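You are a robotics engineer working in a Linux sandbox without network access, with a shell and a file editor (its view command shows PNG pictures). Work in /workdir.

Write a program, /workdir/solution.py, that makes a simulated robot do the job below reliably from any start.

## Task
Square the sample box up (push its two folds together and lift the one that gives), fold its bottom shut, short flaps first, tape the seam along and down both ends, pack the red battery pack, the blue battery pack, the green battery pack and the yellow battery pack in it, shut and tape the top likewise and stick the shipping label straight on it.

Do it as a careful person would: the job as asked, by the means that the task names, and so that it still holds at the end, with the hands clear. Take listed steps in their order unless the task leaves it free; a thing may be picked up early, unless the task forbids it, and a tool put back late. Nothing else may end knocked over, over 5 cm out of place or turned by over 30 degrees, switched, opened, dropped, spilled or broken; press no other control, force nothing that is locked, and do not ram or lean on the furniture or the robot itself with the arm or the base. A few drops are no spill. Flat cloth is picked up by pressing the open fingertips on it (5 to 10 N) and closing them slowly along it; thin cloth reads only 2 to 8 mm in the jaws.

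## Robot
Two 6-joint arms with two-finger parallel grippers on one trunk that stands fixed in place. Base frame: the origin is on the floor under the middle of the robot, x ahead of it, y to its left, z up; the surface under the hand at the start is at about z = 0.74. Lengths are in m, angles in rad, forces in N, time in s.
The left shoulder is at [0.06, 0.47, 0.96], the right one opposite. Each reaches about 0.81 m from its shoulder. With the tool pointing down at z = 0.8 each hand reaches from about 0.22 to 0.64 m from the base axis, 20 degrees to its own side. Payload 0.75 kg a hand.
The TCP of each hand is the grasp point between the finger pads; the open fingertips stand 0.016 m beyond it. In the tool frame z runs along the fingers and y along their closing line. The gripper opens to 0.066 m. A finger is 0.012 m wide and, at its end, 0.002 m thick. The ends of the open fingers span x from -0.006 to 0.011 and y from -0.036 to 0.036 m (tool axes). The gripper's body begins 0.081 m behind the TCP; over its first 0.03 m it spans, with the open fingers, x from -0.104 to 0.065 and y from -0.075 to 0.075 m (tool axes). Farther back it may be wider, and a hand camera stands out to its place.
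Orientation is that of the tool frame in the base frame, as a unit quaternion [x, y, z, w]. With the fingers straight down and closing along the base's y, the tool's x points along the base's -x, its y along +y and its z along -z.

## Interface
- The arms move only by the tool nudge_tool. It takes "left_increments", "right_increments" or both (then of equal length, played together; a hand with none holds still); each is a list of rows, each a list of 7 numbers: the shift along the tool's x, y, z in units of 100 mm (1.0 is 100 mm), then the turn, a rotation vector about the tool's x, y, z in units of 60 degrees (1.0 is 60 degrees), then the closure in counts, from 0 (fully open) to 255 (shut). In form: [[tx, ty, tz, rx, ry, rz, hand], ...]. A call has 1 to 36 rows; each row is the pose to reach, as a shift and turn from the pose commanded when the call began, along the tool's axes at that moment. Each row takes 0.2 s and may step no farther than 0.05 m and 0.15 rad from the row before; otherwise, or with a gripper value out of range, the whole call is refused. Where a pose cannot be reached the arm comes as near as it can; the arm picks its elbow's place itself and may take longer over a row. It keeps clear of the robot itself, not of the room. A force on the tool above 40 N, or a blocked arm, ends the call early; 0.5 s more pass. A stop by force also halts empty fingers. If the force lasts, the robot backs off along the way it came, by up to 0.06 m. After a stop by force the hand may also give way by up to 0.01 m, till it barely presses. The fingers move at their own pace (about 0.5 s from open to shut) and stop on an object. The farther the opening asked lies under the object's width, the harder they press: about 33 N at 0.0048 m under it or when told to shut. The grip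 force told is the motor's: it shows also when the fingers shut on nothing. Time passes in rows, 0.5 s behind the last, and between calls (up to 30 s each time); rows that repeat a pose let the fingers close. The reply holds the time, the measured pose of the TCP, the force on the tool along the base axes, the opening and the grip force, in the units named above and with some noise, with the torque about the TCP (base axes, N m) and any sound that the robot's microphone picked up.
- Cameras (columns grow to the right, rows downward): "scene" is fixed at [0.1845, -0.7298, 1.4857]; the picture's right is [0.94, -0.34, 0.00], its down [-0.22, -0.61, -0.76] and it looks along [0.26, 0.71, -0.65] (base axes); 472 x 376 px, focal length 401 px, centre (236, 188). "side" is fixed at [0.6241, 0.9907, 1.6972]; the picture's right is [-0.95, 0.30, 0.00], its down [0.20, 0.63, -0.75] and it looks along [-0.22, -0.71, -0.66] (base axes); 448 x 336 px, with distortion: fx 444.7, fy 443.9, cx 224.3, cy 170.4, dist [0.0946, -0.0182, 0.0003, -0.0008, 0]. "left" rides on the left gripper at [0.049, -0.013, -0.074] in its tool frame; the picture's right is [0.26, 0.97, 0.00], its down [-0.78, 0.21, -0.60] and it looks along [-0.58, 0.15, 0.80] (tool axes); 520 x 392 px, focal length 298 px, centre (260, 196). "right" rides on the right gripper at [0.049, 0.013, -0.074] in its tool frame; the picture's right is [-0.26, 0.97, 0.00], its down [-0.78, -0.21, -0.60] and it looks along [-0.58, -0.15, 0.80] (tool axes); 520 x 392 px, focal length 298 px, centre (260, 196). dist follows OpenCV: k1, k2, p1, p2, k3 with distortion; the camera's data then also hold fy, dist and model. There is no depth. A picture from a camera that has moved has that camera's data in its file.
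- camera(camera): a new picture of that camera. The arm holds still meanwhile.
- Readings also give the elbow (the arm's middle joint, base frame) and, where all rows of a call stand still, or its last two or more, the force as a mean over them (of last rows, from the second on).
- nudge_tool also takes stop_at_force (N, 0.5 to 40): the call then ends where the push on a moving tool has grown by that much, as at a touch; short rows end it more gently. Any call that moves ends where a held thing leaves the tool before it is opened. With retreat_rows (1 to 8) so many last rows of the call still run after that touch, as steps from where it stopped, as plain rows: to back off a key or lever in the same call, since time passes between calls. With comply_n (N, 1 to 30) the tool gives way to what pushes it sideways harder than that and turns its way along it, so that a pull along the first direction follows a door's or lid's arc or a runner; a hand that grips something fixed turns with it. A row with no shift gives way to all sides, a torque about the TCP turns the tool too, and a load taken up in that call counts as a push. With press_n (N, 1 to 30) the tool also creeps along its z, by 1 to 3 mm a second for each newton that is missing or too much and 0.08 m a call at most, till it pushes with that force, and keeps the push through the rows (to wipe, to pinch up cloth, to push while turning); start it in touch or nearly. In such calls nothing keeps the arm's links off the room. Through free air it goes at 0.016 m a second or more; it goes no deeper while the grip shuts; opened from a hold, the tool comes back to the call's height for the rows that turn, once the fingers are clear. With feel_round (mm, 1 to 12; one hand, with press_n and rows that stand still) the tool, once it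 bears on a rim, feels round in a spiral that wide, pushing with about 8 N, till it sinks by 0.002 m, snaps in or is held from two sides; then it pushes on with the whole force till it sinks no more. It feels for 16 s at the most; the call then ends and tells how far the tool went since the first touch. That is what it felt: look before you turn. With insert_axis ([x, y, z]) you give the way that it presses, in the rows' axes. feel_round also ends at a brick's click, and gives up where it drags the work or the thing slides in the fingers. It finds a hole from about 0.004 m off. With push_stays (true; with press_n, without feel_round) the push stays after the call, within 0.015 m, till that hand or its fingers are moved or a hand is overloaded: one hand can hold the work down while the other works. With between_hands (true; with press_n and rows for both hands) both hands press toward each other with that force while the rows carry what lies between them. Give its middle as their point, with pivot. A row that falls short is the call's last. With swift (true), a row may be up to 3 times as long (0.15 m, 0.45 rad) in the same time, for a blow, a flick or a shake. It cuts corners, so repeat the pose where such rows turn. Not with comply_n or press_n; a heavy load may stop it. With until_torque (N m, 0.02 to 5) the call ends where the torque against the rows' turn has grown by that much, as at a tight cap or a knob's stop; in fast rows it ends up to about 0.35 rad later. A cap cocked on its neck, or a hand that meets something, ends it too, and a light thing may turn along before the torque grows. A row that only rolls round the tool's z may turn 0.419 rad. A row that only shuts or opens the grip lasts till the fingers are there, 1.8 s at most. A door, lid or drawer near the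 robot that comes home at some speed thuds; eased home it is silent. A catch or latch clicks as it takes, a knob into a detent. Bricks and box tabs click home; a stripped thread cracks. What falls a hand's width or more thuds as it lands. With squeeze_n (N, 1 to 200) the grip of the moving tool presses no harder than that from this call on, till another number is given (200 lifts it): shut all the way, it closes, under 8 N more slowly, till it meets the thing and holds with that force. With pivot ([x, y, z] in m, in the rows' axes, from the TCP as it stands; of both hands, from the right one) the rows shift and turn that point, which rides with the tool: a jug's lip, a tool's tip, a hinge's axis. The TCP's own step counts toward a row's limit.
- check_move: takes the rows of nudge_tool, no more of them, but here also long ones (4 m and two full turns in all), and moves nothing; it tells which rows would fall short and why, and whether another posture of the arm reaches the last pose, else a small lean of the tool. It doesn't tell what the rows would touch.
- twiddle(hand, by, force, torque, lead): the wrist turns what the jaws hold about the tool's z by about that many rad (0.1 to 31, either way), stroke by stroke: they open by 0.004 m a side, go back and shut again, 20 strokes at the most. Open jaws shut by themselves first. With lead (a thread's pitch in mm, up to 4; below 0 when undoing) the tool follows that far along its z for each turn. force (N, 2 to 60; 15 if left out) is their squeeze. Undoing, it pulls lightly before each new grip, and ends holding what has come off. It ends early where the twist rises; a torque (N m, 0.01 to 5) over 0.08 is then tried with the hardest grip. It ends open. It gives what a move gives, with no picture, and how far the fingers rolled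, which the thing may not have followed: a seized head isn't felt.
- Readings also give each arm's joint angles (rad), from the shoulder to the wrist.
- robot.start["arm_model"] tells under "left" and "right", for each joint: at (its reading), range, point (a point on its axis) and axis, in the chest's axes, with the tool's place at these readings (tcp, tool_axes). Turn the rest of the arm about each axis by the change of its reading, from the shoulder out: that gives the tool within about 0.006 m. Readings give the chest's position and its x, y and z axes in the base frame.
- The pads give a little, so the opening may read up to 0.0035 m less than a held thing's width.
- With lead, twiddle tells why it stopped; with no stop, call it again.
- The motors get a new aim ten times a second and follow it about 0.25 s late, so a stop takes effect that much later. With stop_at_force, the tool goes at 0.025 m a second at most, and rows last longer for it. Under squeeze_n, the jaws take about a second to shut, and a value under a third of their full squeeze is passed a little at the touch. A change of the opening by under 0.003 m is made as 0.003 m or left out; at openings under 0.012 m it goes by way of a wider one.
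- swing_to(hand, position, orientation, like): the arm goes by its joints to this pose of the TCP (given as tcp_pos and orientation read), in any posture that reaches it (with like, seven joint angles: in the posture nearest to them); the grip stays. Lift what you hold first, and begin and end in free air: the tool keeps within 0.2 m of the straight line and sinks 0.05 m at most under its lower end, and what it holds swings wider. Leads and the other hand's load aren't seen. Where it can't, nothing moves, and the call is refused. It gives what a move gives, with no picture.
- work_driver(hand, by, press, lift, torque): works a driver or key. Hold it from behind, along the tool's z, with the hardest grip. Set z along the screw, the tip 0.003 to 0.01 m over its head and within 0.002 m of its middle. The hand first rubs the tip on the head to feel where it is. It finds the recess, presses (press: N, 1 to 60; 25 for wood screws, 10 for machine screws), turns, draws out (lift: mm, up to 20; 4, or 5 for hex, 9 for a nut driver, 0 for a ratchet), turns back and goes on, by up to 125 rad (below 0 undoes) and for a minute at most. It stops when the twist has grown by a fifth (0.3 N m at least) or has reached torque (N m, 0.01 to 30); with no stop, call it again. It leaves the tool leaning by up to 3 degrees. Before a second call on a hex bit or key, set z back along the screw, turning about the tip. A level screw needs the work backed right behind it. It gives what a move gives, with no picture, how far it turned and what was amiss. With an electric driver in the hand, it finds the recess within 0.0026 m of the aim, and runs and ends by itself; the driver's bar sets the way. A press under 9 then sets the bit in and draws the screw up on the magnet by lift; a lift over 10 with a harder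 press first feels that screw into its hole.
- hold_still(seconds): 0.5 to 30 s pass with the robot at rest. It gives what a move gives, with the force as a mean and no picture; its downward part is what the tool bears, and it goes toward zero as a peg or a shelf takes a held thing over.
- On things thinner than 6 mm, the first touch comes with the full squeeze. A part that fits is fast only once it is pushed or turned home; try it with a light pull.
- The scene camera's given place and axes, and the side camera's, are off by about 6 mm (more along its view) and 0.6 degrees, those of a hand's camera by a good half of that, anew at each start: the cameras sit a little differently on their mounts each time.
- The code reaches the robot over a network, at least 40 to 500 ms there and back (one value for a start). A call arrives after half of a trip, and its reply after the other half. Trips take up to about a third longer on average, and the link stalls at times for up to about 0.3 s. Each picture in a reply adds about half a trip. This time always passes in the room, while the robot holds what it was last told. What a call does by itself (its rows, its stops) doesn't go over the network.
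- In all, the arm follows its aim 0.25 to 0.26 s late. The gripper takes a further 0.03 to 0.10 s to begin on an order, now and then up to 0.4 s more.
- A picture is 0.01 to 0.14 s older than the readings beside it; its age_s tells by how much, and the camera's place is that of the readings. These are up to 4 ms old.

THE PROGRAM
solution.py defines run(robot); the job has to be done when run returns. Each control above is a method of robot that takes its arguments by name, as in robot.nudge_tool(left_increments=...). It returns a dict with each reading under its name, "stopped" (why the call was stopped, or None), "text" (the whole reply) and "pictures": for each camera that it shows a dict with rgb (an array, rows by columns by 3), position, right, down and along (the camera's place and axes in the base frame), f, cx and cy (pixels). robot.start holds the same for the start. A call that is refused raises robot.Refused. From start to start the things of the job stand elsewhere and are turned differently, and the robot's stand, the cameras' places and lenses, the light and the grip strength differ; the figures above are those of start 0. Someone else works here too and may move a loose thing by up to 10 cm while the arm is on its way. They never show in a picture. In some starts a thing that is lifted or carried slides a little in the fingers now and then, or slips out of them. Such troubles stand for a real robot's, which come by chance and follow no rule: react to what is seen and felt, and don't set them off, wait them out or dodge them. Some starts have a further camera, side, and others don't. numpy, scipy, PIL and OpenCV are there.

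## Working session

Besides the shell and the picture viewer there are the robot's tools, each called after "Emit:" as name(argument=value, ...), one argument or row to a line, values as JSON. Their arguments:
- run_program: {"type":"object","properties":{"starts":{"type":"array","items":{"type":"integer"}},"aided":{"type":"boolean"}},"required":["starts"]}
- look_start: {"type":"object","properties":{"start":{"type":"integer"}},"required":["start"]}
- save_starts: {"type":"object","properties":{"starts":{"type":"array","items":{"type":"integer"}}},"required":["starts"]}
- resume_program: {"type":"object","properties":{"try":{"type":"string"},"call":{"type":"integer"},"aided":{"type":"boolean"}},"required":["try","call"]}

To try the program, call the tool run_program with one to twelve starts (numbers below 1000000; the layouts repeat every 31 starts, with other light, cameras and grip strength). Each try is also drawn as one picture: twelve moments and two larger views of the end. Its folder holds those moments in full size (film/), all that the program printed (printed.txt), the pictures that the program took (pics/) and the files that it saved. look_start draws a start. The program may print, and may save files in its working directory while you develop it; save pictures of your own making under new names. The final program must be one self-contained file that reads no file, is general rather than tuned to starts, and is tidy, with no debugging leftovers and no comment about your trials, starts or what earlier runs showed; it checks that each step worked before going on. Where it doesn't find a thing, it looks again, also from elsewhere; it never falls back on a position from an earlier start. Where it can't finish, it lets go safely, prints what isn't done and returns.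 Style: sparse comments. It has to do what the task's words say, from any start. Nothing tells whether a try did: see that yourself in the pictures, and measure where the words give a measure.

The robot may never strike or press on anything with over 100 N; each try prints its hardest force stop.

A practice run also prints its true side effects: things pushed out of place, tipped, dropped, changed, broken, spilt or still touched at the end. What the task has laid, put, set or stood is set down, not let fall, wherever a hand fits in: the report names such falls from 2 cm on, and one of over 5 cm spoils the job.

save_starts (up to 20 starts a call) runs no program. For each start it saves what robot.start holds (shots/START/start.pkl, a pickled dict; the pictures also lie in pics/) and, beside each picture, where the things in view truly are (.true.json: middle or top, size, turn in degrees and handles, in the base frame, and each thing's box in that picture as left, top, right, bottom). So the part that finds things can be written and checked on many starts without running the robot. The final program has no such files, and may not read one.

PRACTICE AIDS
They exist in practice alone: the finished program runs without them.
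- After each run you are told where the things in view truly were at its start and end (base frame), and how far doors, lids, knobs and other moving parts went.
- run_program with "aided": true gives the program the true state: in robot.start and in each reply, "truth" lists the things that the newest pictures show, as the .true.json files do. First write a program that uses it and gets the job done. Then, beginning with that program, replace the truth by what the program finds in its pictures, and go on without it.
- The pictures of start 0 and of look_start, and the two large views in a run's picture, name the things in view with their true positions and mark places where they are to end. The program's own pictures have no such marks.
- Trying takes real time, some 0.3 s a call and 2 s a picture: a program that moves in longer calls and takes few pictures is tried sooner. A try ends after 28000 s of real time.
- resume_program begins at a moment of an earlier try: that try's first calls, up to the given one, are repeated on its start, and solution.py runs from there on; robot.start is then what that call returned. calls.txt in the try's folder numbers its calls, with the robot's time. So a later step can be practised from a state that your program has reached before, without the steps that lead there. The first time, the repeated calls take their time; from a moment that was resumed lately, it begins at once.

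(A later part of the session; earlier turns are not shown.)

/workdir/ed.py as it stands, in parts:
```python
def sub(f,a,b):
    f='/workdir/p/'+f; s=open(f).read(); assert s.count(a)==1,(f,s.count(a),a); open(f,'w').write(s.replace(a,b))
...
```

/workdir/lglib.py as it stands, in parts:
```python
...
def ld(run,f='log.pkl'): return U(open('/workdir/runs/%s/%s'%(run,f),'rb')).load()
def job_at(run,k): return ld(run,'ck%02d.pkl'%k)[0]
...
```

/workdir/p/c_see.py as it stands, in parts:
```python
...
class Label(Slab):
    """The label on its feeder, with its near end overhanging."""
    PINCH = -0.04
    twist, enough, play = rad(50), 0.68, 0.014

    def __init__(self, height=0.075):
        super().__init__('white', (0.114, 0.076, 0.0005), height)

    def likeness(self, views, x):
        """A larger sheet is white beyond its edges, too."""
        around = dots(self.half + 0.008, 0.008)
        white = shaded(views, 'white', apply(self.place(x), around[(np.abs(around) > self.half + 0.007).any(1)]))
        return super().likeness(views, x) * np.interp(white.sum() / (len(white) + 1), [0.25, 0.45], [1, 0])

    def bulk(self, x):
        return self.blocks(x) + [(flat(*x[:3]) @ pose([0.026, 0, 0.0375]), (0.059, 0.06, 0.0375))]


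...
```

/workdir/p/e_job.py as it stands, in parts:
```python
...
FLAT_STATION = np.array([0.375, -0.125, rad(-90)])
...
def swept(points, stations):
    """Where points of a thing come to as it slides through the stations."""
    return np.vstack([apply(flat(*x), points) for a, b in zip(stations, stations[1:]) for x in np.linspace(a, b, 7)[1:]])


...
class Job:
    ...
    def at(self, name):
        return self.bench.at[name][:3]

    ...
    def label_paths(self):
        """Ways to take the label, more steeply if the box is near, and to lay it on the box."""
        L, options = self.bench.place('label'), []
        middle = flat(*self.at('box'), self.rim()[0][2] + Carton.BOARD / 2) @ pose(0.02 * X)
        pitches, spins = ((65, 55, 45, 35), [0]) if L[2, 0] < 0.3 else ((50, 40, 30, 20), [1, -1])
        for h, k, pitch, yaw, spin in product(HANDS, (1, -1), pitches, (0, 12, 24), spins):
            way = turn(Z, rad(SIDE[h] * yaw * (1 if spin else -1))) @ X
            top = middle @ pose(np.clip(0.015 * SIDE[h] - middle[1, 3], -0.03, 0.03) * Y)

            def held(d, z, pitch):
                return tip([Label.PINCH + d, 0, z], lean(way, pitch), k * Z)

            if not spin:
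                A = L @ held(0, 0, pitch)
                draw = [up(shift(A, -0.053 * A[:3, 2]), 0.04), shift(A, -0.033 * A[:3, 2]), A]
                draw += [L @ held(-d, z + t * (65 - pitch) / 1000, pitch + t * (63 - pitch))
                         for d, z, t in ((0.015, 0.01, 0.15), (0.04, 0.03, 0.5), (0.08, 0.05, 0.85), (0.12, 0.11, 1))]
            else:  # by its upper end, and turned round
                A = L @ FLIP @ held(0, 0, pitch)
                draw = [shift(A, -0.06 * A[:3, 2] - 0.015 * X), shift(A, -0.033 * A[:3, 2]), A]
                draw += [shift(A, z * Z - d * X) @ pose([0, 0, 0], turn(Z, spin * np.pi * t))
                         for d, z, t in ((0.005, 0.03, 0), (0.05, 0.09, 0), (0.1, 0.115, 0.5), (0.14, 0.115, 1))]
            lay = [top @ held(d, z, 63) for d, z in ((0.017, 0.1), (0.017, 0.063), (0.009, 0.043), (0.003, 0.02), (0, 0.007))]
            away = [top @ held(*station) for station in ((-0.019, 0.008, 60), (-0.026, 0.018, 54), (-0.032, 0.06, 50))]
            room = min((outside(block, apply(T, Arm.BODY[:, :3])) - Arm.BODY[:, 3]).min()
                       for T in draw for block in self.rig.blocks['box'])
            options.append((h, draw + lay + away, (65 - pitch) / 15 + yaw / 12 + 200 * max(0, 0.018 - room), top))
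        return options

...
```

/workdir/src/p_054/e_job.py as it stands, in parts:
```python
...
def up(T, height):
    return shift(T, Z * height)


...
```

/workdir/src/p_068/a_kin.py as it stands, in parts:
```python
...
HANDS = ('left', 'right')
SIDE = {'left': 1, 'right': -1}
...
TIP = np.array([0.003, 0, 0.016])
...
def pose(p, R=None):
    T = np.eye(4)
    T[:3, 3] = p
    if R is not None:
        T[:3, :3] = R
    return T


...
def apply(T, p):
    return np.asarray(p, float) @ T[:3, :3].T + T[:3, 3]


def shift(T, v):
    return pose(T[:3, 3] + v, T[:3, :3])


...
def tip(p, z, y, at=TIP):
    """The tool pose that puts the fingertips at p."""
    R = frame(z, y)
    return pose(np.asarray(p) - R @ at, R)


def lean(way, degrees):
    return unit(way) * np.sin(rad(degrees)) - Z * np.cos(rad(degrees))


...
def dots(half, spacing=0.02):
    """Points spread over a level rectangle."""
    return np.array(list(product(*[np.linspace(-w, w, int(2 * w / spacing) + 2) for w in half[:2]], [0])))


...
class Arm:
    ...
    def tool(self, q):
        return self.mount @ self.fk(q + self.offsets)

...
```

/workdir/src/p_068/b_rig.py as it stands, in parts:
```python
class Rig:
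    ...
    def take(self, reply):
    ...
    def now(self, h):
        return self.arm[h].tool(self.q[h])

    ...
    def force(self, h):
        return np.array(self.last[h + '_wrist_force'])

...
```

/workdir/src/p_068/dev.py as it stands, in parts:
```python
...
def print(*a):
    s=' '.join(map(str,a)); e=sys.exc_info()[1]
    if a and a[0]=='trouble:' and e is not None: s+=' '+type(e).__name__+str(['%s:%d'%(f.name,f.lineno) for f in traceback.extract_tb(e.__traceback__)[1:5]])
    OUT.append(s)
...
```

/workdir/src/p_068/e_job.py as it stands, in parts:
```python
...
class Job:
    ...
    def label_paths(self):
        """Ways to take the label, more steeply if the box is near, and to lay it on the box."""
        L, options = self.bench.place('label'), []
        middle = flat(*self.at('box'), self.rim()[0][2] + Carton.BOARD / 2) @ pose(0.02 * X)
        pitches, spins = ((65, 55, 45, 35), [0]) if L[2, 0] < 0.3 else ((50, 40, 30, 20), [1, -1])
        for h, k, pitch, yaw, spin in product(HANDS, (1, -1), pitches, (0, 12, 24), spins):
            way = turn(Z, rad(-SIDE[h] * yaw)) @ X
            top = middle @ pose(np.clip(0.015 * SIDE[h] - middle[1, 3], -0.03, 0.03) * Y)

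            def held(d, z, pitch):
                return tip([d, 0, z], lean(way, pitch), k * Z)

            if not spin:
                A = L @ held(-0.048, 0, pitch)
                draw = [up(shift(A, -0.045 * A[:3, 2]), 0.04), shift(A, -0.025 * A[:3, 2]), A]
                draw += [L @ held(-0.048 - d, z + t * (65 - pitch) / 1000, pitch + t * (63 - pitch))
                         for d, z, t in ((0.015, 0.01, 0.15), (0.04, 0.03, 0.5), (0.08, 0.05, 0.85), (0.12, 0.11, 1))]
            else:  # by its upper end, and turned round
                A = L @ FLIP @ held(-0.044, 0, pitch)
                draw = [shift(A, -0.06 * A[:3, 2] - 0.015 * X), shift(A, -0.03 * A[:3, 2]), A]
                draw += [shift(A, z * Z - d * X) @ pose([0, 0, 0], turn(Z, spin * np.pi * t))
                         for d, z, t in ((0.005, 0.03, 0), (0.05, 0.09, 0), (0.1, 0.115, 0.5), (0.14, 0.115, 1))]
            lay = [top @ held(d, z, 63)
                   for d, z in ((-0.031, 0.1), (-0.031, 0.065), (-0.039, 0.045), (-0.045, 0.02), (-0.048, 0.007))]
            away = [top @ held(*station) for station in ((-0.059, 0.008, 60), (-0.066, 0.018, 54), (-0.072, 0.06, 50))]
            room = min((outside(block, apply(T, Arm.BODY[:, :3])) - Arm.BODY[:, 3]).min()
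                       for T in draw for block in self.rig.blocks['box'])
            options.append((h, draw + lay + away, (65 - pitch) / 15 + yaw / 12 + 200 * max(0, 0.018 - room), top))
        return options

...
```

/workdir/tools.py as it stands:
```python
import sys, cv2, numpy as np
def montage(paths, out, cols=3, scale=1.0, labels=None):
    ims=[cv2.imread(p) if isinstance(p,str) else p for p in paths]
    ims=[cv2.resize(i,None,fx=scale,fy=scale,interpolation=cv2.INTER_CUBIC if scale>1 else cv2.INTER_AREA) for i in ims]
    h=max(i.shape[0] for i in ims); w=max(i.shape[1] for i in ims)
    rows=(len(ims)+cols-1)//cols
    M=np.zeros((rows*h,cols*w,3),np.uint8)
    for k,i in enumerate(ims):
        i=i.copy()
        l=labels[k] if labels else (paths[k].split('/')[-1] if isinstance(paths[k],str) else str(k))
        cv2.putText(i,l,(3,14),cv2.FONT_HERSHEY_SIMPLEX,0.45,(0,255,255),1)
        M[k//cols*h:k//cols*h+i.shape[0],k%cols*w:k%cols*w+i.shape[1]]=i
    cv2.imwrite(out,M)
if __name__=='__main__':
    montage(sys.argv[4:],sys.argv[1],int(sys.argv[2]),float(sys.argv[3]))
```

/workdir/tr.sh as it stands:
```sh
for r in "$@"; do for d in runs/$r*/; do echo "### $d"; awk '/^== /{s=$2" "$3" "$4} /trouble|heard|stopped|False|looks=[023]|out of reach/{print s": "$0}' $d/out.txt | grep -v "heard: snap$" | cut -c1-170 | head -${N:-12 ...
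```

```bash
cd /workdir; cat > t69.py <<'E'
exec(open('lglib.py').read())
for s in (162,170,134,166,128,171,175,182,185):
    run='069_start%d'%s; L,F=ld(run); rig=job_at(run,22).rig
    for i,e in enumerate(L):
        if e['call']!='camera' and e['where'][0].startswith('take_label:2301'):
            p=L[i-1]; h=[h for h in HANDS if h+'_increments' in e['args']][0]
            rig.take(p['reply']); N=rig.now(h)
            print(s,h,'pitch %.0f'%np.degrees(np.arccos(-N[2,2])),'yaw %.0f'%np.degrees(np.arctan2(N[1,2],N[0,2])),'F',rig.force(h).round(),'w %.1f'%(rig.width[h]*1000),'miss',((apply(N,TIP)-apply(rig.arm[h].tool(p['goal'][h]),TIP))*1000).round())
E
python3 t69.py 2>&1 | tail -20; sh tr.sh 068 | cut -c1-170 | head -60
```

```text
162 right pitch 35 yaw 20 F [-22. -17.  21.] w 29.4 miss [-3.  3.  6.]
170 left pitch 35 yaw 11 F [-18.  11.  17.] w 27.5 miss [-3. -2.  5.]
134 right pitch 35 yaw 13 F [-23. -19.  19.] w 28.8 miss [-1.  0.  6.]
166 left pitch 36 yaw 19 F [-2. -1.  8.] w 26.4 miss [ 2. -5.  7.]
128 left pitch 35 yaw 1 F [-26.  19.  21.] w 28.2 miss [-3. -1.  6.]
128 left pitch 36 yaw -0 F [-5. -0. 10.] w 26.5 miss [ 2. -6.  7.]
171 left pitch 55 yaw -11 F [-2.  2.  1.] w 27.0 miss [-1. -2.  0.]
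175 left pitch 55 yaw -5 F [-2.  2.  1.] w 27.0 miss [-0. -1. -0.]
182 left pitch 65 yaw -0 F [-3.  2.  2.] w 27.0 miss [ 0.  1. -1.]
185 left pitch 65 yaw 1 F [-2.  0.  1.] w 26.9 miss [-1.  0. -0.]
### runs/068_start162/
1 clear the:    [123] ['tidy:1528', 'set_aside:1507'] stopped in row 3 (left hand): the held thing left the tool; the commanded pose is now the measured one
1 clear the: trouble: stopped in row 3 (left hand): the held thing left the tool; the commanded pose is now the measured one Trouble['set_down:1458', 'follow:358', 'play:
1 clear the:    [177] ['tidy:1528', 'set_aside:1507'] stopped in row 4 (left hand): the held thing left the tool; the commanded pose is now the measured one
1 clear the: trouble: stopped in row 4 (left hand): the held thing left the tool; the commanded pose is now the measured one Trouble['set_down:1458', 'follow:358', 'play:
5 stand the:   [309] near box False share 0.10 moved 0.6 0.3 -1.0 -0.1
11 turn the:   [520] near box False share 0.16 moved -0.9 0.1 -0.1 -0.0
17 pack the:    [706] ['pack:1557', 'carry:1468'] stopped in row 7 (left hand): the held thing left the tool; the commanded pose is now the measured one
17 pack the: trouble: stopped in row 7 (left hand): the held thing left the tool; the commanded pose is now the measured one Trouble['set_down:1458', 'follow:358', 'play:
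22 stick the:    [957] ['stick_label:2268', 'lay_label:2304'] stopped in row 6 (right hand): the held thing left the tool; the commanded pose is now the measured one
22 stick the: trouble: stopped in row 6 (right hand): the held thing left the tool; the commanded pose is now the measured one Trouble['stick_label:2268', 'lay_label:2304
22 stick the:    [991] ['stick_label:2268', 'lay_label:2304'] stopped in row 5 (right hand): the held thing left the tool; the commanded pose is now the measured one
22 stick the: trouble: stopped in row 5 (right hand): the held thing left the tool; the commanded pose is now the measured one Trouble['stick_label:2268', 'lay_label:2304
### runs/068_start166/
9 tape the:    [409] ['tape:2135', 'lay_strip:2210'] heard: thud | stopped in row 27 (right hand): the held thing left the tool; the commanded pose is now the measured on
9 tape the: trouble: stopped in row 27 (right hand): the held thing left the tool; the commanded pose is now the measured one Trouble['tape:2135', 'lay_strip:2210', 'retu
10 put the:   [507] gun k=1 looks=2 share 0.70 at 556.1 -391.9 149.7 -0.7 -90.0 -20.6 | err -0.5 -1.0 0.5 -20.7 0.0 0.0
11 turn the:    [544] ['turn_over:1851', 'tip_box:1810'] left hand out of reach, approached as far as the arm can: row 16 (row 16: the arm can't take that pose from this 
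11 turn the:   [567] near box False share 0.20 moved -0.0 -1.3 -0.3 -0.0
20 tape the:    [818] ['tape:2135', 'lay_strip:2170'] stopped in row 29 (right hand): the held thing left the tool; the commanded pose is now the measured one
20 tape the: trouble: stopped in row 29 (right hand): the held thing left the tool; the commanded pose is now the measured one Trouble['tape:2135', 'lay_strip:2170', 'go:
20 tape the:    [915] ['tape:2135', 'lay_strip:2170'] stopped in row 10 (right hand): the held thing left the tool; the commanded pose is now the measured one
20 tape the: trouble: stopped in row 10 (right hand): the held thing left the tool; the commanded pose is now the measured one Trouble['tape:2135', 'lay_strip:2170', 'go:
### runs/068_start169/
### runs/068_start170/
11 turn the:   [477] near box False share 0.17 moved -0.6 0.3 0.1 0.0
15 pack the:    [592] ['pack:1557', 'carry:1468'] stopped in row 3 (left hand): the held thing left the tool; the commanded pose is now the measured one
15 pack the: trouble: stopped in row 3 (left hand): the held thing left the tool; the commanded pose is now the measured one Trouble['set_down:1458', 'follow:358', 'play:
20 tape the:    [756] ['tape:2135', 'lay_strip:2170'] stopped in row 11 (right hand): the held thing left the tool; the commanded pose is now the measured one
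20 tape the: trouble: stopped in row 11 (right hand): the held thing left the tool; the commanded pose is now the measured one Trouble['tape:2135', 'lay_strip:2170', 'go:
22 stick the:    [908] ['stick_label:2268', 'lay_label:2304'] stopped in row 7 (left hand): the held thing left the tool; the commanded pose is now the measured one
22 stick the: trouble: stopped in row 7 (left hand): the held thing left the tool; the commanded pose is now the measured one Trouble['stick_label:2268', 'lay_label:2304'
### runs/068_start171/
9 tape the:    [426] ['tape:2135', 'lay_strip:2210'] heard: thud | stopped in row 28 (right hand): the held thing left the tool; the commanded pose is now the measured on
9 tape the: trouble: stopped in row 28 (right hand): the held thing left the tool; the commanded pose is now the measured one Trouble['tape:2135', 'lay_strip:2210', 'retu
10 put the:   [527] gun k=1 looks=3 share 0.68 at 543.1 -366.7 120.9 -1.2 -91.5 -21.5 | err -0.0 0.2 1.3 -21.2 0.0 0.0
22 stick the:    [932] ['stick_label:2268', 'lay_label:2304'] stopped in row 7 (left hand): the held thing left the tool; the commanded pose is now the measured one
22 stick the: trouble: stopped in row 7 (left hand): the held thing left the tool; the commanded pose is now the measured one Trouble['stick_label:2268', 'lay_label:2304'
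22 stick the:    [966] ['stick_label:2268', 'lay_label:2304'] stopped in row 4 (left hand): the held thing left the tool; the commanded pose is now the measured one
22 stick the: trouble: stopped in row 4 (left hand): the held thing left the tool; the commanded pose is now the measured one Trouble['stick_label:2268', 'lay_label:2304'
22 stick the:   [985] label k=0 looks=2 share 0.92 at 567.5 74.4 0.7 0.7 | err 0.2 1.0 -1.9 2.5
### runs/068_start175/
5 stand the:   [285] near box False share 0.17 moved -4.8 -4.7 0.1 0.4
11 turn the:   [501] near box False share 0.16 moved 0.3 0.2 -0.3 0.0
15 pack the:    [604] ['pack:1557', 'carry:1468'] heard: thud | stopped in row 6 (left hand): the held thing left the tool; the commanded pose is now the measured one
15 pack the: trouble: stopped in row 6 (left hand): the held thing left the tool; the commanded pose is now the measured one Trouble['set_down:1458', 'follow:358', 'play:
22 stick the:    [896] ['stick_label:2268', 'lay_label:2309'] stopped in row 1 (left hand): the held thing left the tool; the commanded pose is now the measured one
22 stick the: trouble: stopped in row 1 (left hand): the held thing left the tool; the commanded pose is now the measured one Trouble['stick_label:2268', 'lay_label:2309'
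### runs/068_start176/
2 bring the: trouble: the flat box does not come to its place Trouble['bring_box:1675']
3 fetch the: trouble: the green is out of reach Trouble['tidy:1528', 'set_aside:1516', 'drag:1587']
3 fetch the: trouble: the green is out of reach Trouble['tidy:1528', 'set_aside:1516', 'drag:1587']
3 fetch the: trouble: the green is out of reach Trouble['tidy:1528', 'set_aside:1516', 'drag:1587']
3 fetch the: trouble: the green is out of reach Trouble['tidy:1528', 'set_aside:1516', 'drag:1587']
3 fetch the: trouble: the green is out of reach Trouble['tidy:1528', 'set_aside:1516', 'drag:1587']
3 fetch the: trouble: the green is out of reach Trouble['tidy:1528', 'set_aside:1516', 'drag:1587']
### runs/068_start180/
1 clear the:    [156] ['tidy:1528', 'set_aside:1507'] stopped in row 15 (left hand): the held thing left the tool; the commanded pose is now the measured one
1 clear the: trouble: stopped in row 15 (left hand): the held thing left the tool; the commanded pose is now the measured one Trouble['set_down:1458', 'follow:358', 'play
11 turn the:    [451] ['turn_over:1851', 'tip_box:1810'] right hand out of reach, approached as far as the arm can: row 21 (row 21: the arm can't take that pose from this
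```

```bash
cd /workdir; cat > e.py <<'E'
from ed import *
f='p/e_job.py'
sub('p/c_see.py',"    PINCH = -0.04\n","")
sub(f,"""            def held(d, z, pitch):
                return tip([Label.PINCH + d, 0, z], lean(way, pitch), k * Z)
""","""            depth = 0.013 if spin else np.interp(pitch, [35, 58], [0.009, 0.017])

            def held(d, z, pitch):
                return tip([depth + d - 0.057, 0, z], lean(way, pitch), k * Z)
""")
sub(f,"""            away = [top @ held(*station) for station in ((-0.019, 0.008, 60), (-0.026, 0.018, 54), (-0.032, 0.06, 50))]
""","""            away = [top @ held(-depth - d, *rest) for d, *rest in ((0.002, 0.008, 60), (0.009, 0.018, 54), (0.015, 0.06, 50))]
""")
sub(f,"""                draw = [up(shift(A, -0.053 * A[:3, 2]), 0.04), shift(A, -0.033 * A[:3, 2]), A]
""","""                draw = [up(shift(A, -(0.036 + depth) * A[:3, 2]), 0.04), shift(A, -(0.016 + depth) * A[:3, 2]), A]
""")
sub(f,"shift(A, -0.06 * A[:3, 2] - 0.015 * X), shift(A, -0.033 * A[:3, 2]), A]","shift(A, -0.06 * A[:3, 2] - 0.015 * X), shift(A, -0.03 * A[:3, 2]), A]")
sub(f,"""            top = middle @ pose(np.clip(0.015 * SIDE[h] - middle[1, 3], -0.03, 0.03) * Y)

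            depth""","""            top = middle @ pose(np.clip(0.015 * SIDE[h] - middle[1, 3], -0.03, 0.03) * Y)
            depth""")
E
python3 e.py; grep -n "PINCH" p/*.py | cut -c1-120; cat off.py; grep -v "^ *\(red\|blue\|green\|yellow\) share" runs/068_start176/out.txt | cut -c1-170 | sed -n 1,70p
```

```text
p/c_see.py:289:    PINCH = -0.04
p/c_see.py:480:    PINCH = np.array([-0.03, -0.017, 0.0065])
p/c_see.py:481:    GRIPPED = inv(tip(PINCH, lean(X, 44), -Y))
p/c_see.py:488:        return self.expected @ shift(about(self.PINCH + [-0.011, 0, 0.012], turn(x[3:], 1)), x[:3])
p/e_job.py:886:        return [shift(G @ about(HeldGun.PINCH, turn(X, share * np.pi / 2)), Z * z + aside * share) @ inv(
p/e_job.py:893:            turned = plan(flat(*x) @ about(HeldGun.PINCH, turn(Z, angle)))
p/e_job.py:908:        holds = [(G @ tip(HeldGun.PINCH + [along, 0, 0.005], lean(X, tilt), k * Y), abs(tilt) / 20 - 20 *
p/e_job.py:959:        return self.rig.width['right'] > 0.016 and np.linalg.norm(apply(self.gun - model.GRIPPED, model.P
p/e_job.py:1107:                return tip([Label.PINCH + d, 0, z], lean(way, pitch), k * Z)
import pickle,sys,glob,time,os
for f in sorted(glob.glob('/workdir/p/[a-h]_*.py')): exec(compile(open(f).read(),f,'exec'))
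np.set_printoptions(suppress=True,linewidth=200,precision=4)
def load(run): return pickle.load(open('/workdir/runs/%s/log.pkl'%run,'rb'))
def campose(p):
    u,_,vt=np.linalg.svd(np.column_stack([p['right'],p['down'],p['along']])); return pose(p['position'],u@vt)
def tcp(r,h): return pose(r[h+'_tcp_pos'],Rot.from_quat(r[h+'_orientation']).as_matrix())
def draw(view,pts,scale=1,col=(0,255,0),im=None):
    im=cv2.resize(view.rgb[...,::-1],None,fx=scale,fy=scale,interpolation=cv2.INTER_CUBIC) if im is None else im
    for u in (view.project(pts)+0.5)*scale-0.5:
        if np.abs(u).max()<5000: cv2.circle(im,tuple((u*16).astype(int)),10,col,-1,cv2.LINE_AA,4)
    return im
def grid(ims,cols,name='v/a.png'):
    h=max(i.shape[0] for i in ims); w=max(i.shape[1] for i in ims); ims=[np.pad(i,((0,h-i.shape[0]),(0,w-i.shape[1]),(0,0))) for i in ims]
    ims+=[ims[0]*0]*(-len(ims)%cols); cv2.imwrite('/workdir/'+name,np.vstack([np.hstack(ims[i:i+cols]) for i in range(0,len(ims),cols)]))
def survey(run):
    st,L=load(run); arms={h:Arm(h) for h in HANDS}
    for h in HANDS: arms[h].eye=inv(tcp(st,h))@campose(st['pictures'][h])
    shots=[(e['args']['camera'],e['q'][e['args']['camera']],View(e['reply']['pictures'][e['args']['camera']],None)) for e in L if e['call']=='camera' and e['args']['camera'] in HANDS][:22]
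    Q=[arms[h].nearest(arms[h].ik(campose(e['reply']['pictures'][h])@inv(arms[h].eye)),e['q'][h]) for e in L if e['call']=='camera' for h in [e['args']['camera']] if h in HANDS][:22]
    if os.environ.get('V'): print([np.abs(np.degrees(a-s[1])).max().round(2) for a,s in zip(Q,shots)],[e['reply']['pictures'][e['args']['camera']]['age_s'] for e in L if e['call']=='camera'][:8],L[4]['reply']['pictures'] if 0 else '')
    shots=[(h,q,v) for (h,_,v),q in zip(shots,Q)]
    T={}
    for e in L:
        if e['call']=='camera':
            for t in e['reply'].get('truth') or []: T[(t['name'],*np.round(t.get('centre',t.get('top')),2)[:2])]=t
    return arms,shots,list(T.values())
class StandingGun(Gun): pass
class LeaningGun(Gun): pass
== 0 find the things [0] t=0
  gauge [-2.6 -3.8  0. ] -0.32
  box share 0.55 at 386.8 -258.1 -116.6 1.0 | err 0.1 -0.4 0.1 1.0
  gun share 0.73 at 498.8 -501.5 17.5 -0.2 | err 0.2 -0.1 -0.2 -0.2
  label share 0.64 at 614.8 106.5 1.1 0.4 | err -0.2 -0.5 -0.6 0.2
== 1 clear the place for the box [70] t=128
  [76] yellow k=0 looks=1 share 0.90 at 466.8 39.6 8.4 -0.4 | err 0.2 -0.2 -0.3 -0.4
  [86] near yellow True share 1.00 moved 0.5 -0.2 0.1 -0.1
  [104] yellow k=0 looks=1 share 0.96 at 328.4 212.0 90.5 -0.2 | err 0.8 0.4 -0.1 -0.2
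  [110] blue k=0 looks=1 share 0.89 at 328.0 111.0 -0.1 -1.0 | err -0.1 0.4 0.2 -1.0
  [117] near blue True share 1.00 moved 0.5 -0.3 -0.0 -0.1
  [133] blue k=0 looks=1 share 0.88 at 308.8 320.9 -0.2 -0.8 | err 0.6 0.2 0.1 -0.8
  [139] red k=0 looks=1 share 0.97 at 321.9 3.5 26.3 -0.9 | err 0.4 -0.1 -0.4 -0.9
  [148] near red True share 1.00 moved 0.7 0.1 0.0 -0.1
  [165] red k=0 looks=1 share 0.85 at 328.8 210.3 90.5 -0.7 | err 1.2 -0.3 -0.2 -0.7
== 2 bring the box to its place [166] t=311
  [173] box k=0 looks=1 share 0.47 at 386.4 -258.0 -116.7 0.7 88.0 -0.0 -0.0 0.0 -0.1 | err -0.3 -0.3 0.0 0.7 0.0 -0.0 -0.0 0.0 -0.1
  [183] near box True share 0.44 moved 1.7 2.0 -0.4 -0.0
  [193] box k=0 looks=1 share 0.47 at 382.6 -208.5 -124.2 0.7 88.0 -0.0 0.0 0.0 -0.1 | err -0.7 -0.8 -0.1 0.8 0.0 -0.0 -0.1 nan -0.1
  [203] near box True share 0.43 moved 2.3 1.8 -0.3 -0.0
  [213] box k=0 looks=1 share 0.53 at 390.4 -177.8 -131.2 -1.2 88.0 -0.0 0.0 0.0 -0.1 | err 0.6 -0.4 -0.0 -1.2 0.1 -0.0 -0.1 nan -0.1
  [223] near box True share 0.45 moved -0.0 3.8 -0.2 0.0
  [233] box k=0 looks=1 share 0.52 at 386.9 -173.3 -131.3 -1.3 88.0 -0.0 -0.0 0.0 -0.1 | err 0.9 -0.5 -0.1 -1.3 0.1 -0.0 -0.1 nan -0.1
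  [244] near box True share 0.43 moved -0.3 4.0 -0.2 0.1
  [254] box k=0 looks=1 share 0.51 at 386.5 -183.1 -125.6 -1.2 88.0 -0.0 -0.0 0.0 -0.1 | err 0.8 -0.4 -0.0 -1.2 0.1 -0.0 -0.1 nan -0.1
  [265] near box True share 0.43 moved -0.6 3.9 -0.2 0.1
  [275] box k=0 looks=1 share 0.47 at 391.9 -179.5 -120.3 -0.6 88.0 -0.0 -0.0 0.0 -0.1 | err 0.4 -0.4 -0.1 -0.7 0.1 -0.0 -0.1 nan -0.1
  [284] near box True share 0.46 moved -0.0 3.2 -0.2 0.0
trouble: the flat box does not come to its place Trouble['bring_box:1675']
  [300] box k=0 looks=1 share 0.39 at 371.0 -172.0 -106.2 0.5 88.0 -0.0 -0.0 0.0 -0.2 | err -0.2 -0.8 -0.0 0.4 0.1 -0.0 -0.1 nan -0.2
  [306] box k=0 looks=1 share 0.40 at 371.0 -172.0 -106.3 0.6 88.0 -0.0 0.0 0.0 -0.2 | err -0.3 -0.8 -0.0 0.6 0.1 -0.0 -0.1 nan -0.2
  [316] near box True share 0.44 moved 1.3 2.9 -0.2 -0.0
  [326] box k=0 looks=1 share 0.46 at 376.5 -171.7 -95.8 1.1 88.0 -0.0 0.0 0.0 -0.2 | err -0.1 -1.3 0.2 1.1 0.1 -0.0 -0.1 nan -0.2
== 3 fetch the far packs [327] t=613
  [333] green k=0 looks=1 share 0.82 at 647.6 -53.7 56.1 -1.1 | err 0.5 0.5 0.4 -1.1
trouble: the green is out of reach Trouble['tidy:1528', 'set_aside:1516', 'drag:1587']
  [345] box k=0 looks=1 share 0.48 at 376.4 -167.8 -96.0 1.3 88.0 -0.1 0.0 0.0 -0.2 | err -0.2 2.6 0.1 1.3 0.1 -0.1 -0.1 nan -0.2
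  [351] green k=0 looks=1 share 0.88 at 647.4 -53.8 56.3 -1.2 | err 0.3 0.4 0.6 -1.2
trouble: the green is out of reach Trouble['tidy:1528', 'set_aside:1516', 'drag:1587']
  [363] box k=0 looks=1 share 0.49 at 376.6 -171.6 -96.0 0.6 88.0 -0.1 0.0 0.0 -0.2 | err -0.1 -1.2 0.1 0.6 0.1 -0.1 -0.1 nan -0.2
  [369] green k=0 looks=1 share 0.86 at 647.6 -53.7 56.3 -1.2 | err 0.5 0.5 0.6 -1.2
trouble: the green is out of reach Trouble['tidy:1528', 'set_aside:1516', 'drag:1587']
  [381] box k=0 looks=1 share 0.49 at 376.6 -168.2 -96.0 1.4 88.0 -0.1 0.1 0.0 -0.2 | err -0.1 2.2 0.1 1.4 0.1 -0.1 -0.0 nan -0.2
  [387] green k=0 looks=1 share 0.86 at 647.7 -53.9 56.2 -1.2 | err 0.6 0.3 0.6 -1.2
trouble: the green is out of reach Trouble['tidy:1528', 'set_aside:1516', 'drag:1587']
  [399] box k=0 looks=1 share 0.47 at 376.3 -171.4 -96.0 0.7 88.0 -0.1 0.1 0.0 -0.2 | err -0.3 -1.0 0.1 0.7 0.1 -0.1 -0.0 nan -0.2
  [405] green k=0 looks=1 share 0.88 at 647.5 -53.9 56.3 -1.2 | err 0.4 0.3 0.6 -1.2
trouble: the green is out of reach Trouble['tidy:1528', 'set_aside:1516', 'drag:1587']
  [417] box k=0 looks=1 share 0.47 at 376.5 -171.4 -95.9 0.4 88.0 -0.1 0.1 0.0 -0.2 | err -0.1 -1.0 0.2 0.4 0.1 -0.1 -0.0 nan -0.2
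  [423] green k=0 looks=1 share 0.91 at 647.6 -53.7 56.3 -1.2 | err 0.5 0.5 0.6 -1.2
trouble: the green is out of reach Trouble['tidy:1528', 'set_aside:1516', 'drag:1587']
FAILED Trouble('all attempts have failed') [('attempt', 1300)]Traceback (most recent call last):
  File "/workdir/e.py", line 3, in <module>
    sub('p/c_see.py',"    PINCH = -0.04\n","")
    ~~~^^^^^^^^^^^^^^^^^^^^^^^^^^^^^^^^^^^^^^^
  File "/workdir/ed.py", line 2, in sub
    f='/workdir/p/'+f; s=open(f).read(); assert s.count(a)==1,(f,s.count(a),a); open(f,'w').write(s.replace(a,b))
                         ~~~~^^^
FileNotFoundError: [Errno 2] No such file or directory: '/workdir/p/p/c_see.py'
```

```bash
cd /workdir; sed -i "s#'p/e_job.py'#'e_job.py'#; s#'p/c_see.py'#'c_see.py'#" e.py; python3 e.py; grep -n "Label.PINCH" p/*.py; ls runs/068_start176 | head -30; ls runs/068_start176/film; python3 lg.py 068_start176 183 236 | grep drag | cut -c1-170
```

```text
calls.txt
ck00.pkl
ck01.pkl
ck02.pkl
ck03.pkl
film
film.png
log.pkl
out.txt
pics
printed.txt
s01.png
s02.png
s03.png
solution.py
survey.pkl
00_0s.png
01_25s.png
02_64s.png
03_89s.png
04_119s.png
05_201s.png
06_252s.png
07_358s.png
08_445s.png
09_554s.png
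10_763s.png
11_819s.png
184 bring_box:1674,drag:1591 | r at [389 -256 752] miss [2 2 1] rot [0 0 0] push [0 0 -7] F [2 2 6] w 66.0  right wall 2
185 bring_box:1674,drag:1594 | r at [376 -246 752] miss [1 2 1] rot [0 0 0] push [-2 2 -7] F [3 0 2] w 66.0  right wall 2
186 bring_box:1674,drag:1594 | r at [375 -155 752] miss [0 5 1] rot [0 0 0] push [0 3 -7] F [-3 -3 2] w 66.0  right wall 2
187 bring_box:1674,drag:1595 | r at [377 -155 827] miss [2 4 6] rot [0 -1 0] push [0 0 0] F [0 0 0] w 66.0  right wall 2
194 bring_box:1674,drag:1588 | l at [307 373 1101] miss [-1 0 4] rot [-1 -1 0] push [0 0 0] F [0 0 2] w 66.0  right wall 2
195 bring_box:1674,drag:1588 | r at [386 -205 837] miss [3 4 6] rot [1 -1 0] push [0 0 0] F [-2 -2 0] w 66.0  right wall 2
196 bring_box:1674,drag:1588 | r at [386 -205 835] miss [4 3 4] rot [0 -1 1] push [0 0 0] F [-1 0 0] w 66.0  right wall 2
197 bring_box:1674,drag:1588 | r at [384 -206 832] miss [2 2 1] rot [0 0 1] push [0 0 0] F [0 0 0] w 66.0  right wall 2
198 bring_box:1674,drag:1588 | r at [380 -210 784] miss [-3 -2 -2] rot [0 0 0] push [0 0 0] F [1 0 1] w 66.0  right wall 2
199 bring_box:1674,drag:1588 | r at [379 -210 783] miss [-4 -2 -3] rot [0 1 0] push [0 0 0] F [-2 -1 1] w 66.0  right wall 2
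200 bring_box:1674,drag:1588 | r at [381 -209 784] miss [-2 -1 -2] rot [0 0 0] push [0 0 0] F [-2 -1 1] w 66.0  right wall 2
201 bring_box:1674,drag:1588 | r at [383 -207 784] miss [1 1 -2] rot [0 0 0] push [0 0 0] F [1 0 0] w 66.0  right wall 2
202 bring_box:1674,drag:1588 | r at [384 -207 784] miss [1 1 -2] rot [0 0 0] push [0 0 0] F [1 1 -2] w 66.0  right wall 2
204 bring_box:1674,drag:1591 | r at [384 -207 752] miss [2 1 1] rot [0 -1 0] push [0 0 -7] F [0 1 6] w 65.8  right wall 2
205 bring_box:1674,drag:1594 | r at [380 -139 752] miss [2 2 1] rot [0 0 0] push [0 3 -7] F [-2 -5 4] w 66.0  right wall 2
206 bring_box:1674,drag:1594 | r at [380 -169 752] miss [5 -5 1] rot [0 0 -1] push [0 -3 -7] F [3 4 1] w 66.0  right wall 2
207 bring_box:1674,drag:1595 | r at [383 -166 826] miss [8 -3 5] rot [1 -1 -1] push [0 0 0] F [1 0 -1] w 66.0  right wall 2
214 bring_box:1674,drag:1588 | l at [306 371 1101] miss [-2 -2 4] rot [-1 -1 0] push [0 0 0] F [2 0 1] w 66.0  right wall 2
215 bring_box:1674,drag:1588 | r at [394 -175 838] miss [4 3 7] rot [1 -1 0] push [0 0 0] F [-3 -2 1] w 66.0  right wall 2
216 bring_box:1674,drag:1588 | r at [396 -176 835] miss [6 2 4] rot [0 -1 0] push [0 0 0] F [-1 0 0] w 66.0  right wall 2
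217 bring_box:1674,drag:1588 | r at [393 -177 832] miss [3 1 1] rot [0 0 0] push [0 0 0] F [1 1 1] w 66.0  right wall 2
218 bring_box:1674,drag:1588 | r at [387 -181 785] miss [-3 -3 -1] rot [0 0 0] push [0 0 0] F [2 0 1] w 66.0  right wall 2
219 bring_box:1674,drag:1588 | r at [386 -181 782] miss [-4 -3 -4] rot [-1 1 0] push [0 0 0] F [-1 -1 1] w 66.0  right wall 2
220 bring_box:1674,drag:1588 | r at [389 -179 784] miss [-2 -1 -2] rot [0 0 0] push [0 0 0] F [-1 -2 0] w 66.0  right wall 2
221 bring_box:1674,drag:1588 | r at [389 -178 785] miss [-1 0 -1] rot [0 0 0] push [0 0 0] F [-1 -1 0] w 66.0  right wall 2
222 bring_box:1674,drag:1588 | r at [390 -178 785] miss [-1 0 -1] rot [0 0 0] push [0 0 0] F [-2 -1 1] w 66.0  right wall 2
224 bring_box:1674,drag:1591 | r at [392 -175 752] miss [2 2 1] rot [0 0 0] push [0 0 -7] F [1 0 8] w 66.0  right wall 2
225 bring_box:1674,drag:1594 | r at [382 -121 752] miss [-1 5 1] rot [0 0 0] push [-1 3 -7] F [-1 -4 5] w 66.0  right wall 2
226 bring_box:1674,drag:1594 | r at [378 -168 752] miss [3 -3 1] rot [0 0 -1] push [-1 -3 -7] F [2 3 1] w 66.0  right wall 2
227 bring_box:1674,drag:1595 | r at [381 -163 827] miss [6 2 6] rot [1 0 0] push [0 0 0] F [-1 0 -1] w 66.0  right wall 2
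234 bring_box:1674,drag:1588 | l at [307 373 1101] miss [-1 0 4] rot [-1 -1 0] push [0 0 0] F [1 -1 2] w 66.0  right wall 2
235 bring_box:1674,drag:1588 | r at [390 -170 838] miss [3 3 7] rot [1 -1 0] push [0 0 0] F [-3 -2 0] w 66.0  right wall 2
236 bring_box:1674,drag:1588 | r at [390 -170 834] miss [3 4 3] rot [0 -1 0] push [0 0 0] F [-1 -2 0] w 66.0  right wall 2
```

```bash
cd /workdir; python3 tools.py v/a.png 2 1.0 runs/068_start176/s02.png runs/068_start176/s03.png; python3 -c "
from PIL import Image; print(Image.open('v/a.png').size)"
```

```text
(896, 336)
```

View /workdir/runs/068_start176/film.png

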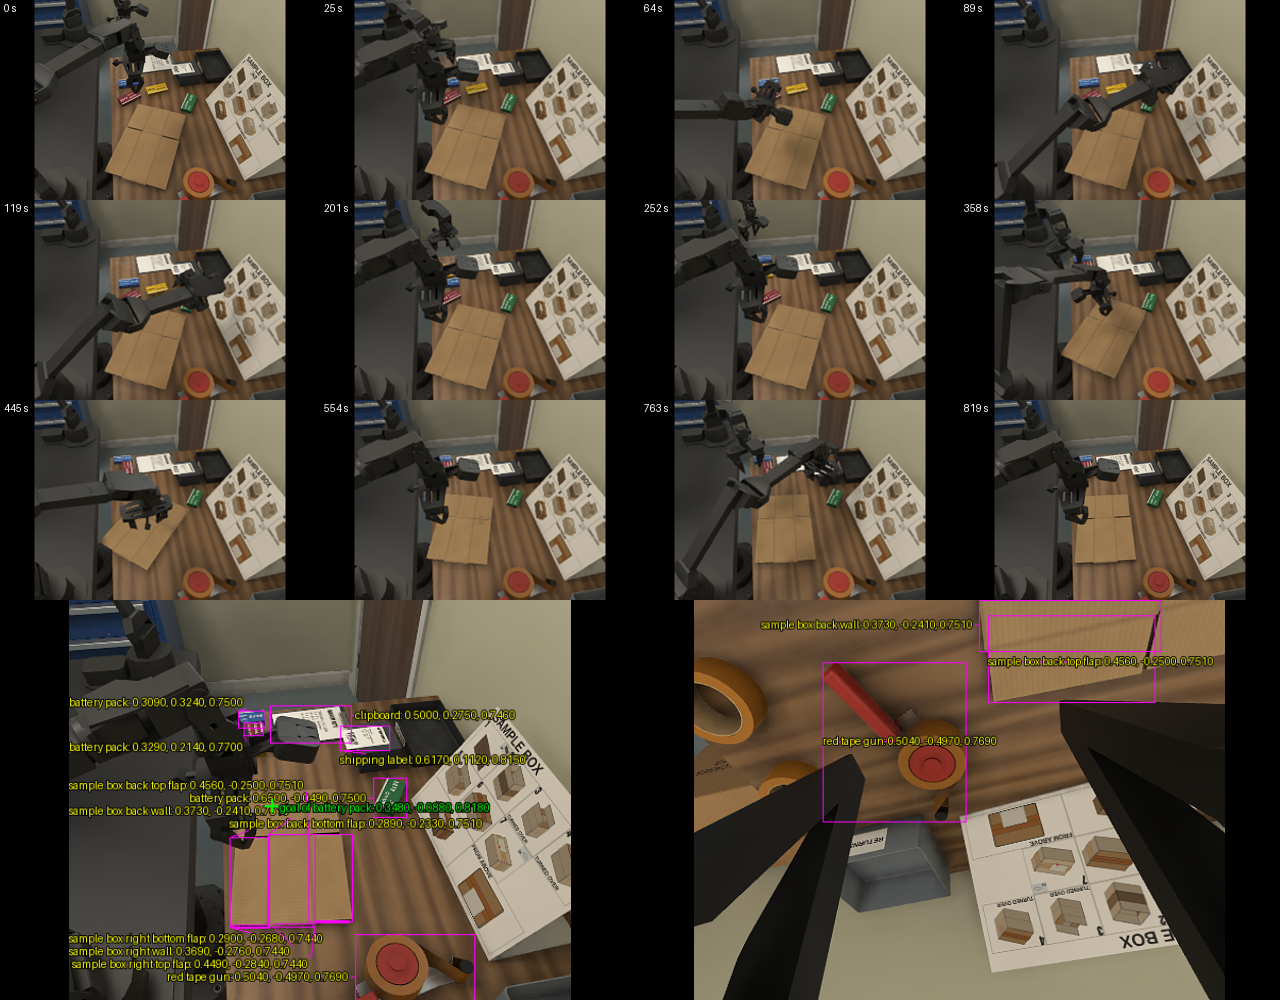

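```bash
cd /workdir; cat dry.py; cat dryall.sh; nproc
```

```text
exec(open('off.py').read()); exec(open('lay.py').read().split("if __name__")[0])
import traceback,faulthandler
class Bot:
    Refused=KeyError
    def __init__(s): s.start=pickle.load(open('shots/0/start.pkl','rb'))
def play(self,tracks,grips=None,pushes=None,**o):
    f=sys._getframe(1); where=[]
    while f and f.f_code.co_name not in ('<module>','attempt','dry'): where.append('%s:%d'%(f.f_code.co_name,f.f_lineno)); f=f.f_back
    for h,tr in tracks.items():
        tr=np.array(tr); j=np.abs(np.diff(np.vstack([self.goal[h],tr]),axis=0)).max()
        self.goal[h]=self.q[h]=self.sent[h]=tr[-1]; self.grip[h]=(grips or {}).get(h,self.grip[h])
        self.width[h]=max(0.066*(1-self.grip[h]/255),0.0504 if any(w.startswith("carry") for w in where) else 0.022 if h=="right" and any(w.startswith("lay_strip") for w in where) else 0)
        if pushes: self.push[h]=pushes[h][-1]
        if j>0.45: NOTE.append((where[::-1][:2],h,'jump %.2f'%j))
        if self.arm[h].margin(tr)<0.03: NOTE.append((where[::-1][:2],h,'margin %.2f'%self.arm[h].margin(tr)))
    for h,tr in tracks.items():
        c,r=self.arm[h].balls(np.array(tr),self.width[h],False)
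        for name,bl in self.blocks.items():
            d=min([(outside(b,c)-r).min() for b in bl],default=1)
            if d<-0.002 and name!='box' and not(name=='gun' and 'gun' in ' '.join(where)): NOTE.append(([" ".join(where[::-1][1:3])],h,"%s %.3f"%(name,d)))
        c,r=self.arm[h].balls(np.array(tr),self.width[h]); o,s=self.arm[OTHER[h]].balls(np.array(tracks.get(OTHER[h],[self.goal[OTHER[h]]])),self.width[OTHER[h]])
        d=(np.linalg.norm(c[:,:,None]-o[:,None],axis=-1)-r[:,None]-s).min()
        if d<0.003: NOTE.append((where[::-1][:2],h,'other arm %.3f'%d))
    self.rows+=len(tr)+3
Rig.wait=lambda *a:None; Rig.play=play; Rig.shoot=lambda s,h:(None,s.goal[h]); Rig.rows=0
def find(self,name,*g,hands=HANDS):
    m,x=(g or [(self.model[name],self.at[name])])[0]; self.note(name,m,x); self.watch(m,np.array(x,float),hands,0); return 0
def taped(s,h,e,way):
    c=s.rim()[0]+e*HALF_LENGTH; s.rig.look(h,c,way,0.24); C=s.rig.aim(h)@s.rig.arm[h].eye; d=C[:3,3]-c
    if unit(d)@e<0.4 or os.environ.get('V'): print('   taped',h,'facing %.2f far %.2f'%(unit(d)@e,np.linalg.norm(d)),s.rig.goal[h].round(2))
    return True
_route=Rig.route
def route(s,h,q):
    w=_route(s,h,q)
    if len(s.arm[h].cargo) and (len(w) in (2,3) or os.environ.get("V")): print('   route',sys._getframe(2).f_code.co_name,[s.arm[h].tool(v)[:3,3].round(2) for v in [s.goal[h]]+w],'own %.3f'%min(s.arm[h].own_room(np.linspace(a,b,20)).min() for a,b in zip([s.goal[h]]+w,w)))
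    return w
Rig.route=route
Bench.find=find; Bench.unmoved=lambda *a:True; Job.taped=taped; Job.in_box=lambda s,n:np.linalg.norm((s.at(n)-s.at("box"))[:2])<0.03 and (s.packed.append(n) or s.rig.blocks.update({n:[]}) or True); Job.measure_gun=lambda *a:True
def survey(self):
    T=layout(S); g=lambda n:[t for t in T if t['name']==n]
    fs=sorted(glob.glob('runs/*_start*/survey.pkl')); fs=[f for f in fs if int(f.split('start')[1].split('/')[0])%31==S and os.path.exists(f.replace('survey','ck01'))]
    if fs:
        b=U(open(fs[-1].replace('survey','ck01'),'rb')).load()[0].bench; self.bare=b.bare
        for n in b.at: self.note(n,b.model[n],b.at[n])
    else:
        t=(g('sample box') or [dict(centre=[0.42,-0.25],yaw=-90)])[0]; a=rad(t['yaw']); c=np.array(t['centre'][:2])+0.075*np.array([np.cos(a),np.sin(a)])
        self.note('box',FlatCarton(),np.r_[c,a,FlatCarton.REST]); self.note('gun',Gun(),[0.44,min(-0.45,c[1]-0.29),rad(S%7*6-18),0])
        t=g('shipping label')[0]; self.note('label',Label(),[*t['centre'][:2],rad(t['yaw']+90),0]); ly=t['centre'][1]
        for n,t in zip(np.random.default_rng(S).permutation(PACKS),g('battery pack')): self.note(str(n),Pack(str(n)),[*t['centre'][:2],rad(t['yaw']),0])
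        cb=(g('clipboard') or [dict(centre=[0.5,ly+0.27])])[0]['centre']; G=ground_map(TABLE,0.005)
        bare=(G[...,0]>cb[0]-0.28)&(G[...,1]<cb[1]+0.1)&(outside((flat(cb[0],cb[1],0),(0.115,0.08,1)),G)>0)&(G[...,0]<0.66)
        self.bare=cv2.distanceTransform(bare.astype(np.uint8),cv2.DIST_L2,5)*0.005
    self.rig.floor=0.79
    for h in HANDS: self.rig.park(h)
class U(pickle.Unpickler):
    def persistent_load(self,name): return globals()[name]
Bench.survey=survey
_tb=Job.tip_box
def tb(s,m,st,*a):
    _tb(s,m,st,*a); d=s.at("box")[1]-st[1]
    if abs(d)>0.01: print("   tip",m.stance,int(m.other_end>0),"dy %.2f"%d)
Job.tip_box=tb
for S in map(int,sys.argv[1:]):
    faulthandler.dump_traceback_later(150,exit=True); job=Job(Bot()); t0=time.time(); print('#### layout',S)
    for k,(text,action,*args) in enumerate(job.steps()):
        NOTE=[]; t1=time.time()
        try: action(*args); err=None
        except Exception as e: err=traceback.format_exc(limit=-3) if not isinstance(e,Trouble) else str(e)+' '+str([(f.name,f.lineno) for f in traceback.extract_tb(e.__traceback__)[1:4]])
        N={}
        for w,h,s in NOTE: N.setdefault((w[0],h,s.split()[0]),s)
        if N or err or time.time()-t1>25: print(k,text,'%.0fs'%(time.time()-t1),[(a[0],a[1][0],b) for a,b in N.items()],err or '')
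        if k==3: print('  packs',[(n[0],*job.at(n)[:2].round(2).tolist(),round(np.degrees(job.at(n)[2])),int(job.bench.model[n].height/0.02)) for n in PACKS])
        if err: break
    print('  %.0f s cpu, %.0f s robot, box'%(time.time()-t0,job.rig.rows*0.2),job.at('box').round(3))
if os.environ.get('X'): exec(os.environ['X'])
(timeout 560 python3 -u dry.py ${1:-0 1 2 3 4 5 6 7 8 9 10 11 12 13 14 15} > v/d1.txt 2>&1 & timeout 560 python3 -u dry.py ${2:-16 17 18 19 20 21 22 23 24 25 26 27 28 29 30} > v/d2.txt 2>&1; wait); cat v/d1.txt v/d2.txt | grep -v "packs \[\|s cpu" | cut -c1-200 | tr '\n' '~' | sed 's/~#### layout/ #/g' | tr '~' '\n' | head -60
2
```

```bash
cd /workdir; cat > t70.py <<'E'
exec(open('lglib.py').read())
seen={}
for f in sorted(glob.glob('runs/*_start*/ck02.pkl')):
    run=f.split('/')[1]; seen[int(run.split('start')[1])%31]=run
for S,run in sorted(seen.items()):
    try: job=job_at(run,2)
    except Exception as e: print(S,run,'x'); continue
    self=job; here=job.at('box')
    goal = FLAT_STATION + Y * np.clip(self.at('gun')[1] + 0.46, -0.06, 0)
    beyond = goal + (goal - here) * [0.04, 0.08, 0] + Z * np.clip(goal[2] - here[2], -0.2, 0.2)
    ways = [[here + (beyond - here) * share, beyond] for share in ([0.5, 0.5, 0.5], [0.9, 0.1, 0.9], [0.1, 0.9, 0.1], [0.9, 0.1, 0.1], [0.3, 0.3, 0.9])]
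    def room(way,lag): 
        w=here+(np.array(way)-here)*[1,1,lag]
        return min(0.05,self.bench.room(swept(dots((0.187, 0.121), 0.03), [here, *w]), ['box']).min())
    n=len([l for l in open('runs/%s/out.txt'%run).read().split('== 2')[1].split('== 3')[0].split('\n') if 'near box' in l]) if '== 2' in open('runs/%s/out.txt'%run).read() else -1
    print(S,run,(here*[1,1,57.3]).round(3),'room %.3f lag %.3f'%(max(room(w,1) for w in ways),max(min(room(w,1),room(w,0.2)) for w in ways)),'drags',n)
job=job_at('068_start176',3); print(job.bench.at['green'])
E
python3 t70.py 2>&1 | tail -40
```

```text
0 052_start0 [  0.43   -0.17  -71.098] room 0.023 lag 0.022 drags 1
1 051_start1 [  0.328  -0.259 -82.804] room 0.016 lag 0.016 drags 1
2 050_start2 [  0.46   -0.158 -76.756] room -0.008 lag -0.008 drags 1
4 050_start4 [  0.395  -0.237 -63.242] room 0.048 lag 0.048 drags 1
5 052_start5 [  0.476  -0.159 -97.937] room 0.030 lag 0.030 drags 2
6 051_start6 [  0.397  -0.24  -92.37 ] room 0.031 lag 0.030 drags 1
7 068_start162 [  0.346  -0.229 -81.346] room 0.033 lag 0.033 drags 1
8 050_start8 [  0.41   -0.194 -90.111] room 0.028 lag 0.028 drags 1
9 051_start9 [  0.449  -0.193 -90.153] room 0.041 lag 0.041 drags 1
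10 054_start41 [   0.487   -0.339 -112.181] room 0.026 lag 0.000 drags 2
11 068_start166 [  0.309  -0.231 -92.908] room 0.024 lag 0.018 drags 2
12 054_start43 [  0.438  -0.375 -65.272] room 0.012 lag 0.007 drags 2
13 054_start13 [   0.373   -0.369 -104.916] room 0.008 lag 0.007 drags 1
14 068_start169 [   0.494   -0.267 -101.966] room -0.010 lag -0.010 drags 1
15 068_start170 [  0.502  -0.27  -79.673] room 0.007 lag 0.007 drags 2
16 068_start171 [  0.555  -0.258 -86.116] room 0.011 lag 0.011 drags 2
17 054_start17 [  0.411  -0.138 -86.819] room 0.048 lag 0.048 drags 1
18 054_start18 [  0.437  -0.268 -59.172] room 0.005 lag 0.003 drags 4
19 053_start19 [  0.457  -0.215 -88.437] room 0.050 lag 0.050 drags 1
20 068_start175 [  0.343  -0.246 -75.87 ] room 0.028 lag 0.010 drags 2
21 068_start176 [   0.387   -0.258 -116.612] room 0.007 lag -0.002 drags 7
22 053_start22 [  0.454  -0.196 -90.38 ] room 0.042 lag 0.042 drags 1
23 054_start54 [  0.42   -0.293 -84.328] room 0.002 lag 0.002 drags 1
24 054_start24 [  0.453  -0.163 -66.881] room 0.050 lag 0.050 drags 2
25 068_start180 [  0.465  -0.182 -67.808] room 0.018 lag 0.018 drags 3
26 053_start26 [   0.38    -0.263 -103.166] room 0.036 lag 0.023 drags 1
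27 068_start182 [  0.453  -0.196 -90.508] room 0.041 lag 0.041 drags 3
28 053_start28 [  0.545  -0.242 -84.224] room -0.010 lag -0.010 drags 1
29 054_start29 [  0.415  -0.186 -89.308] room 0.039 lag 0.039 drags 1
30 068_start185 [  0.479  -0.133 -85.619] room 0.022 lag 0.022 drags 3
[ 0.6079 -0.0808  1.0155 -0.0006]
```

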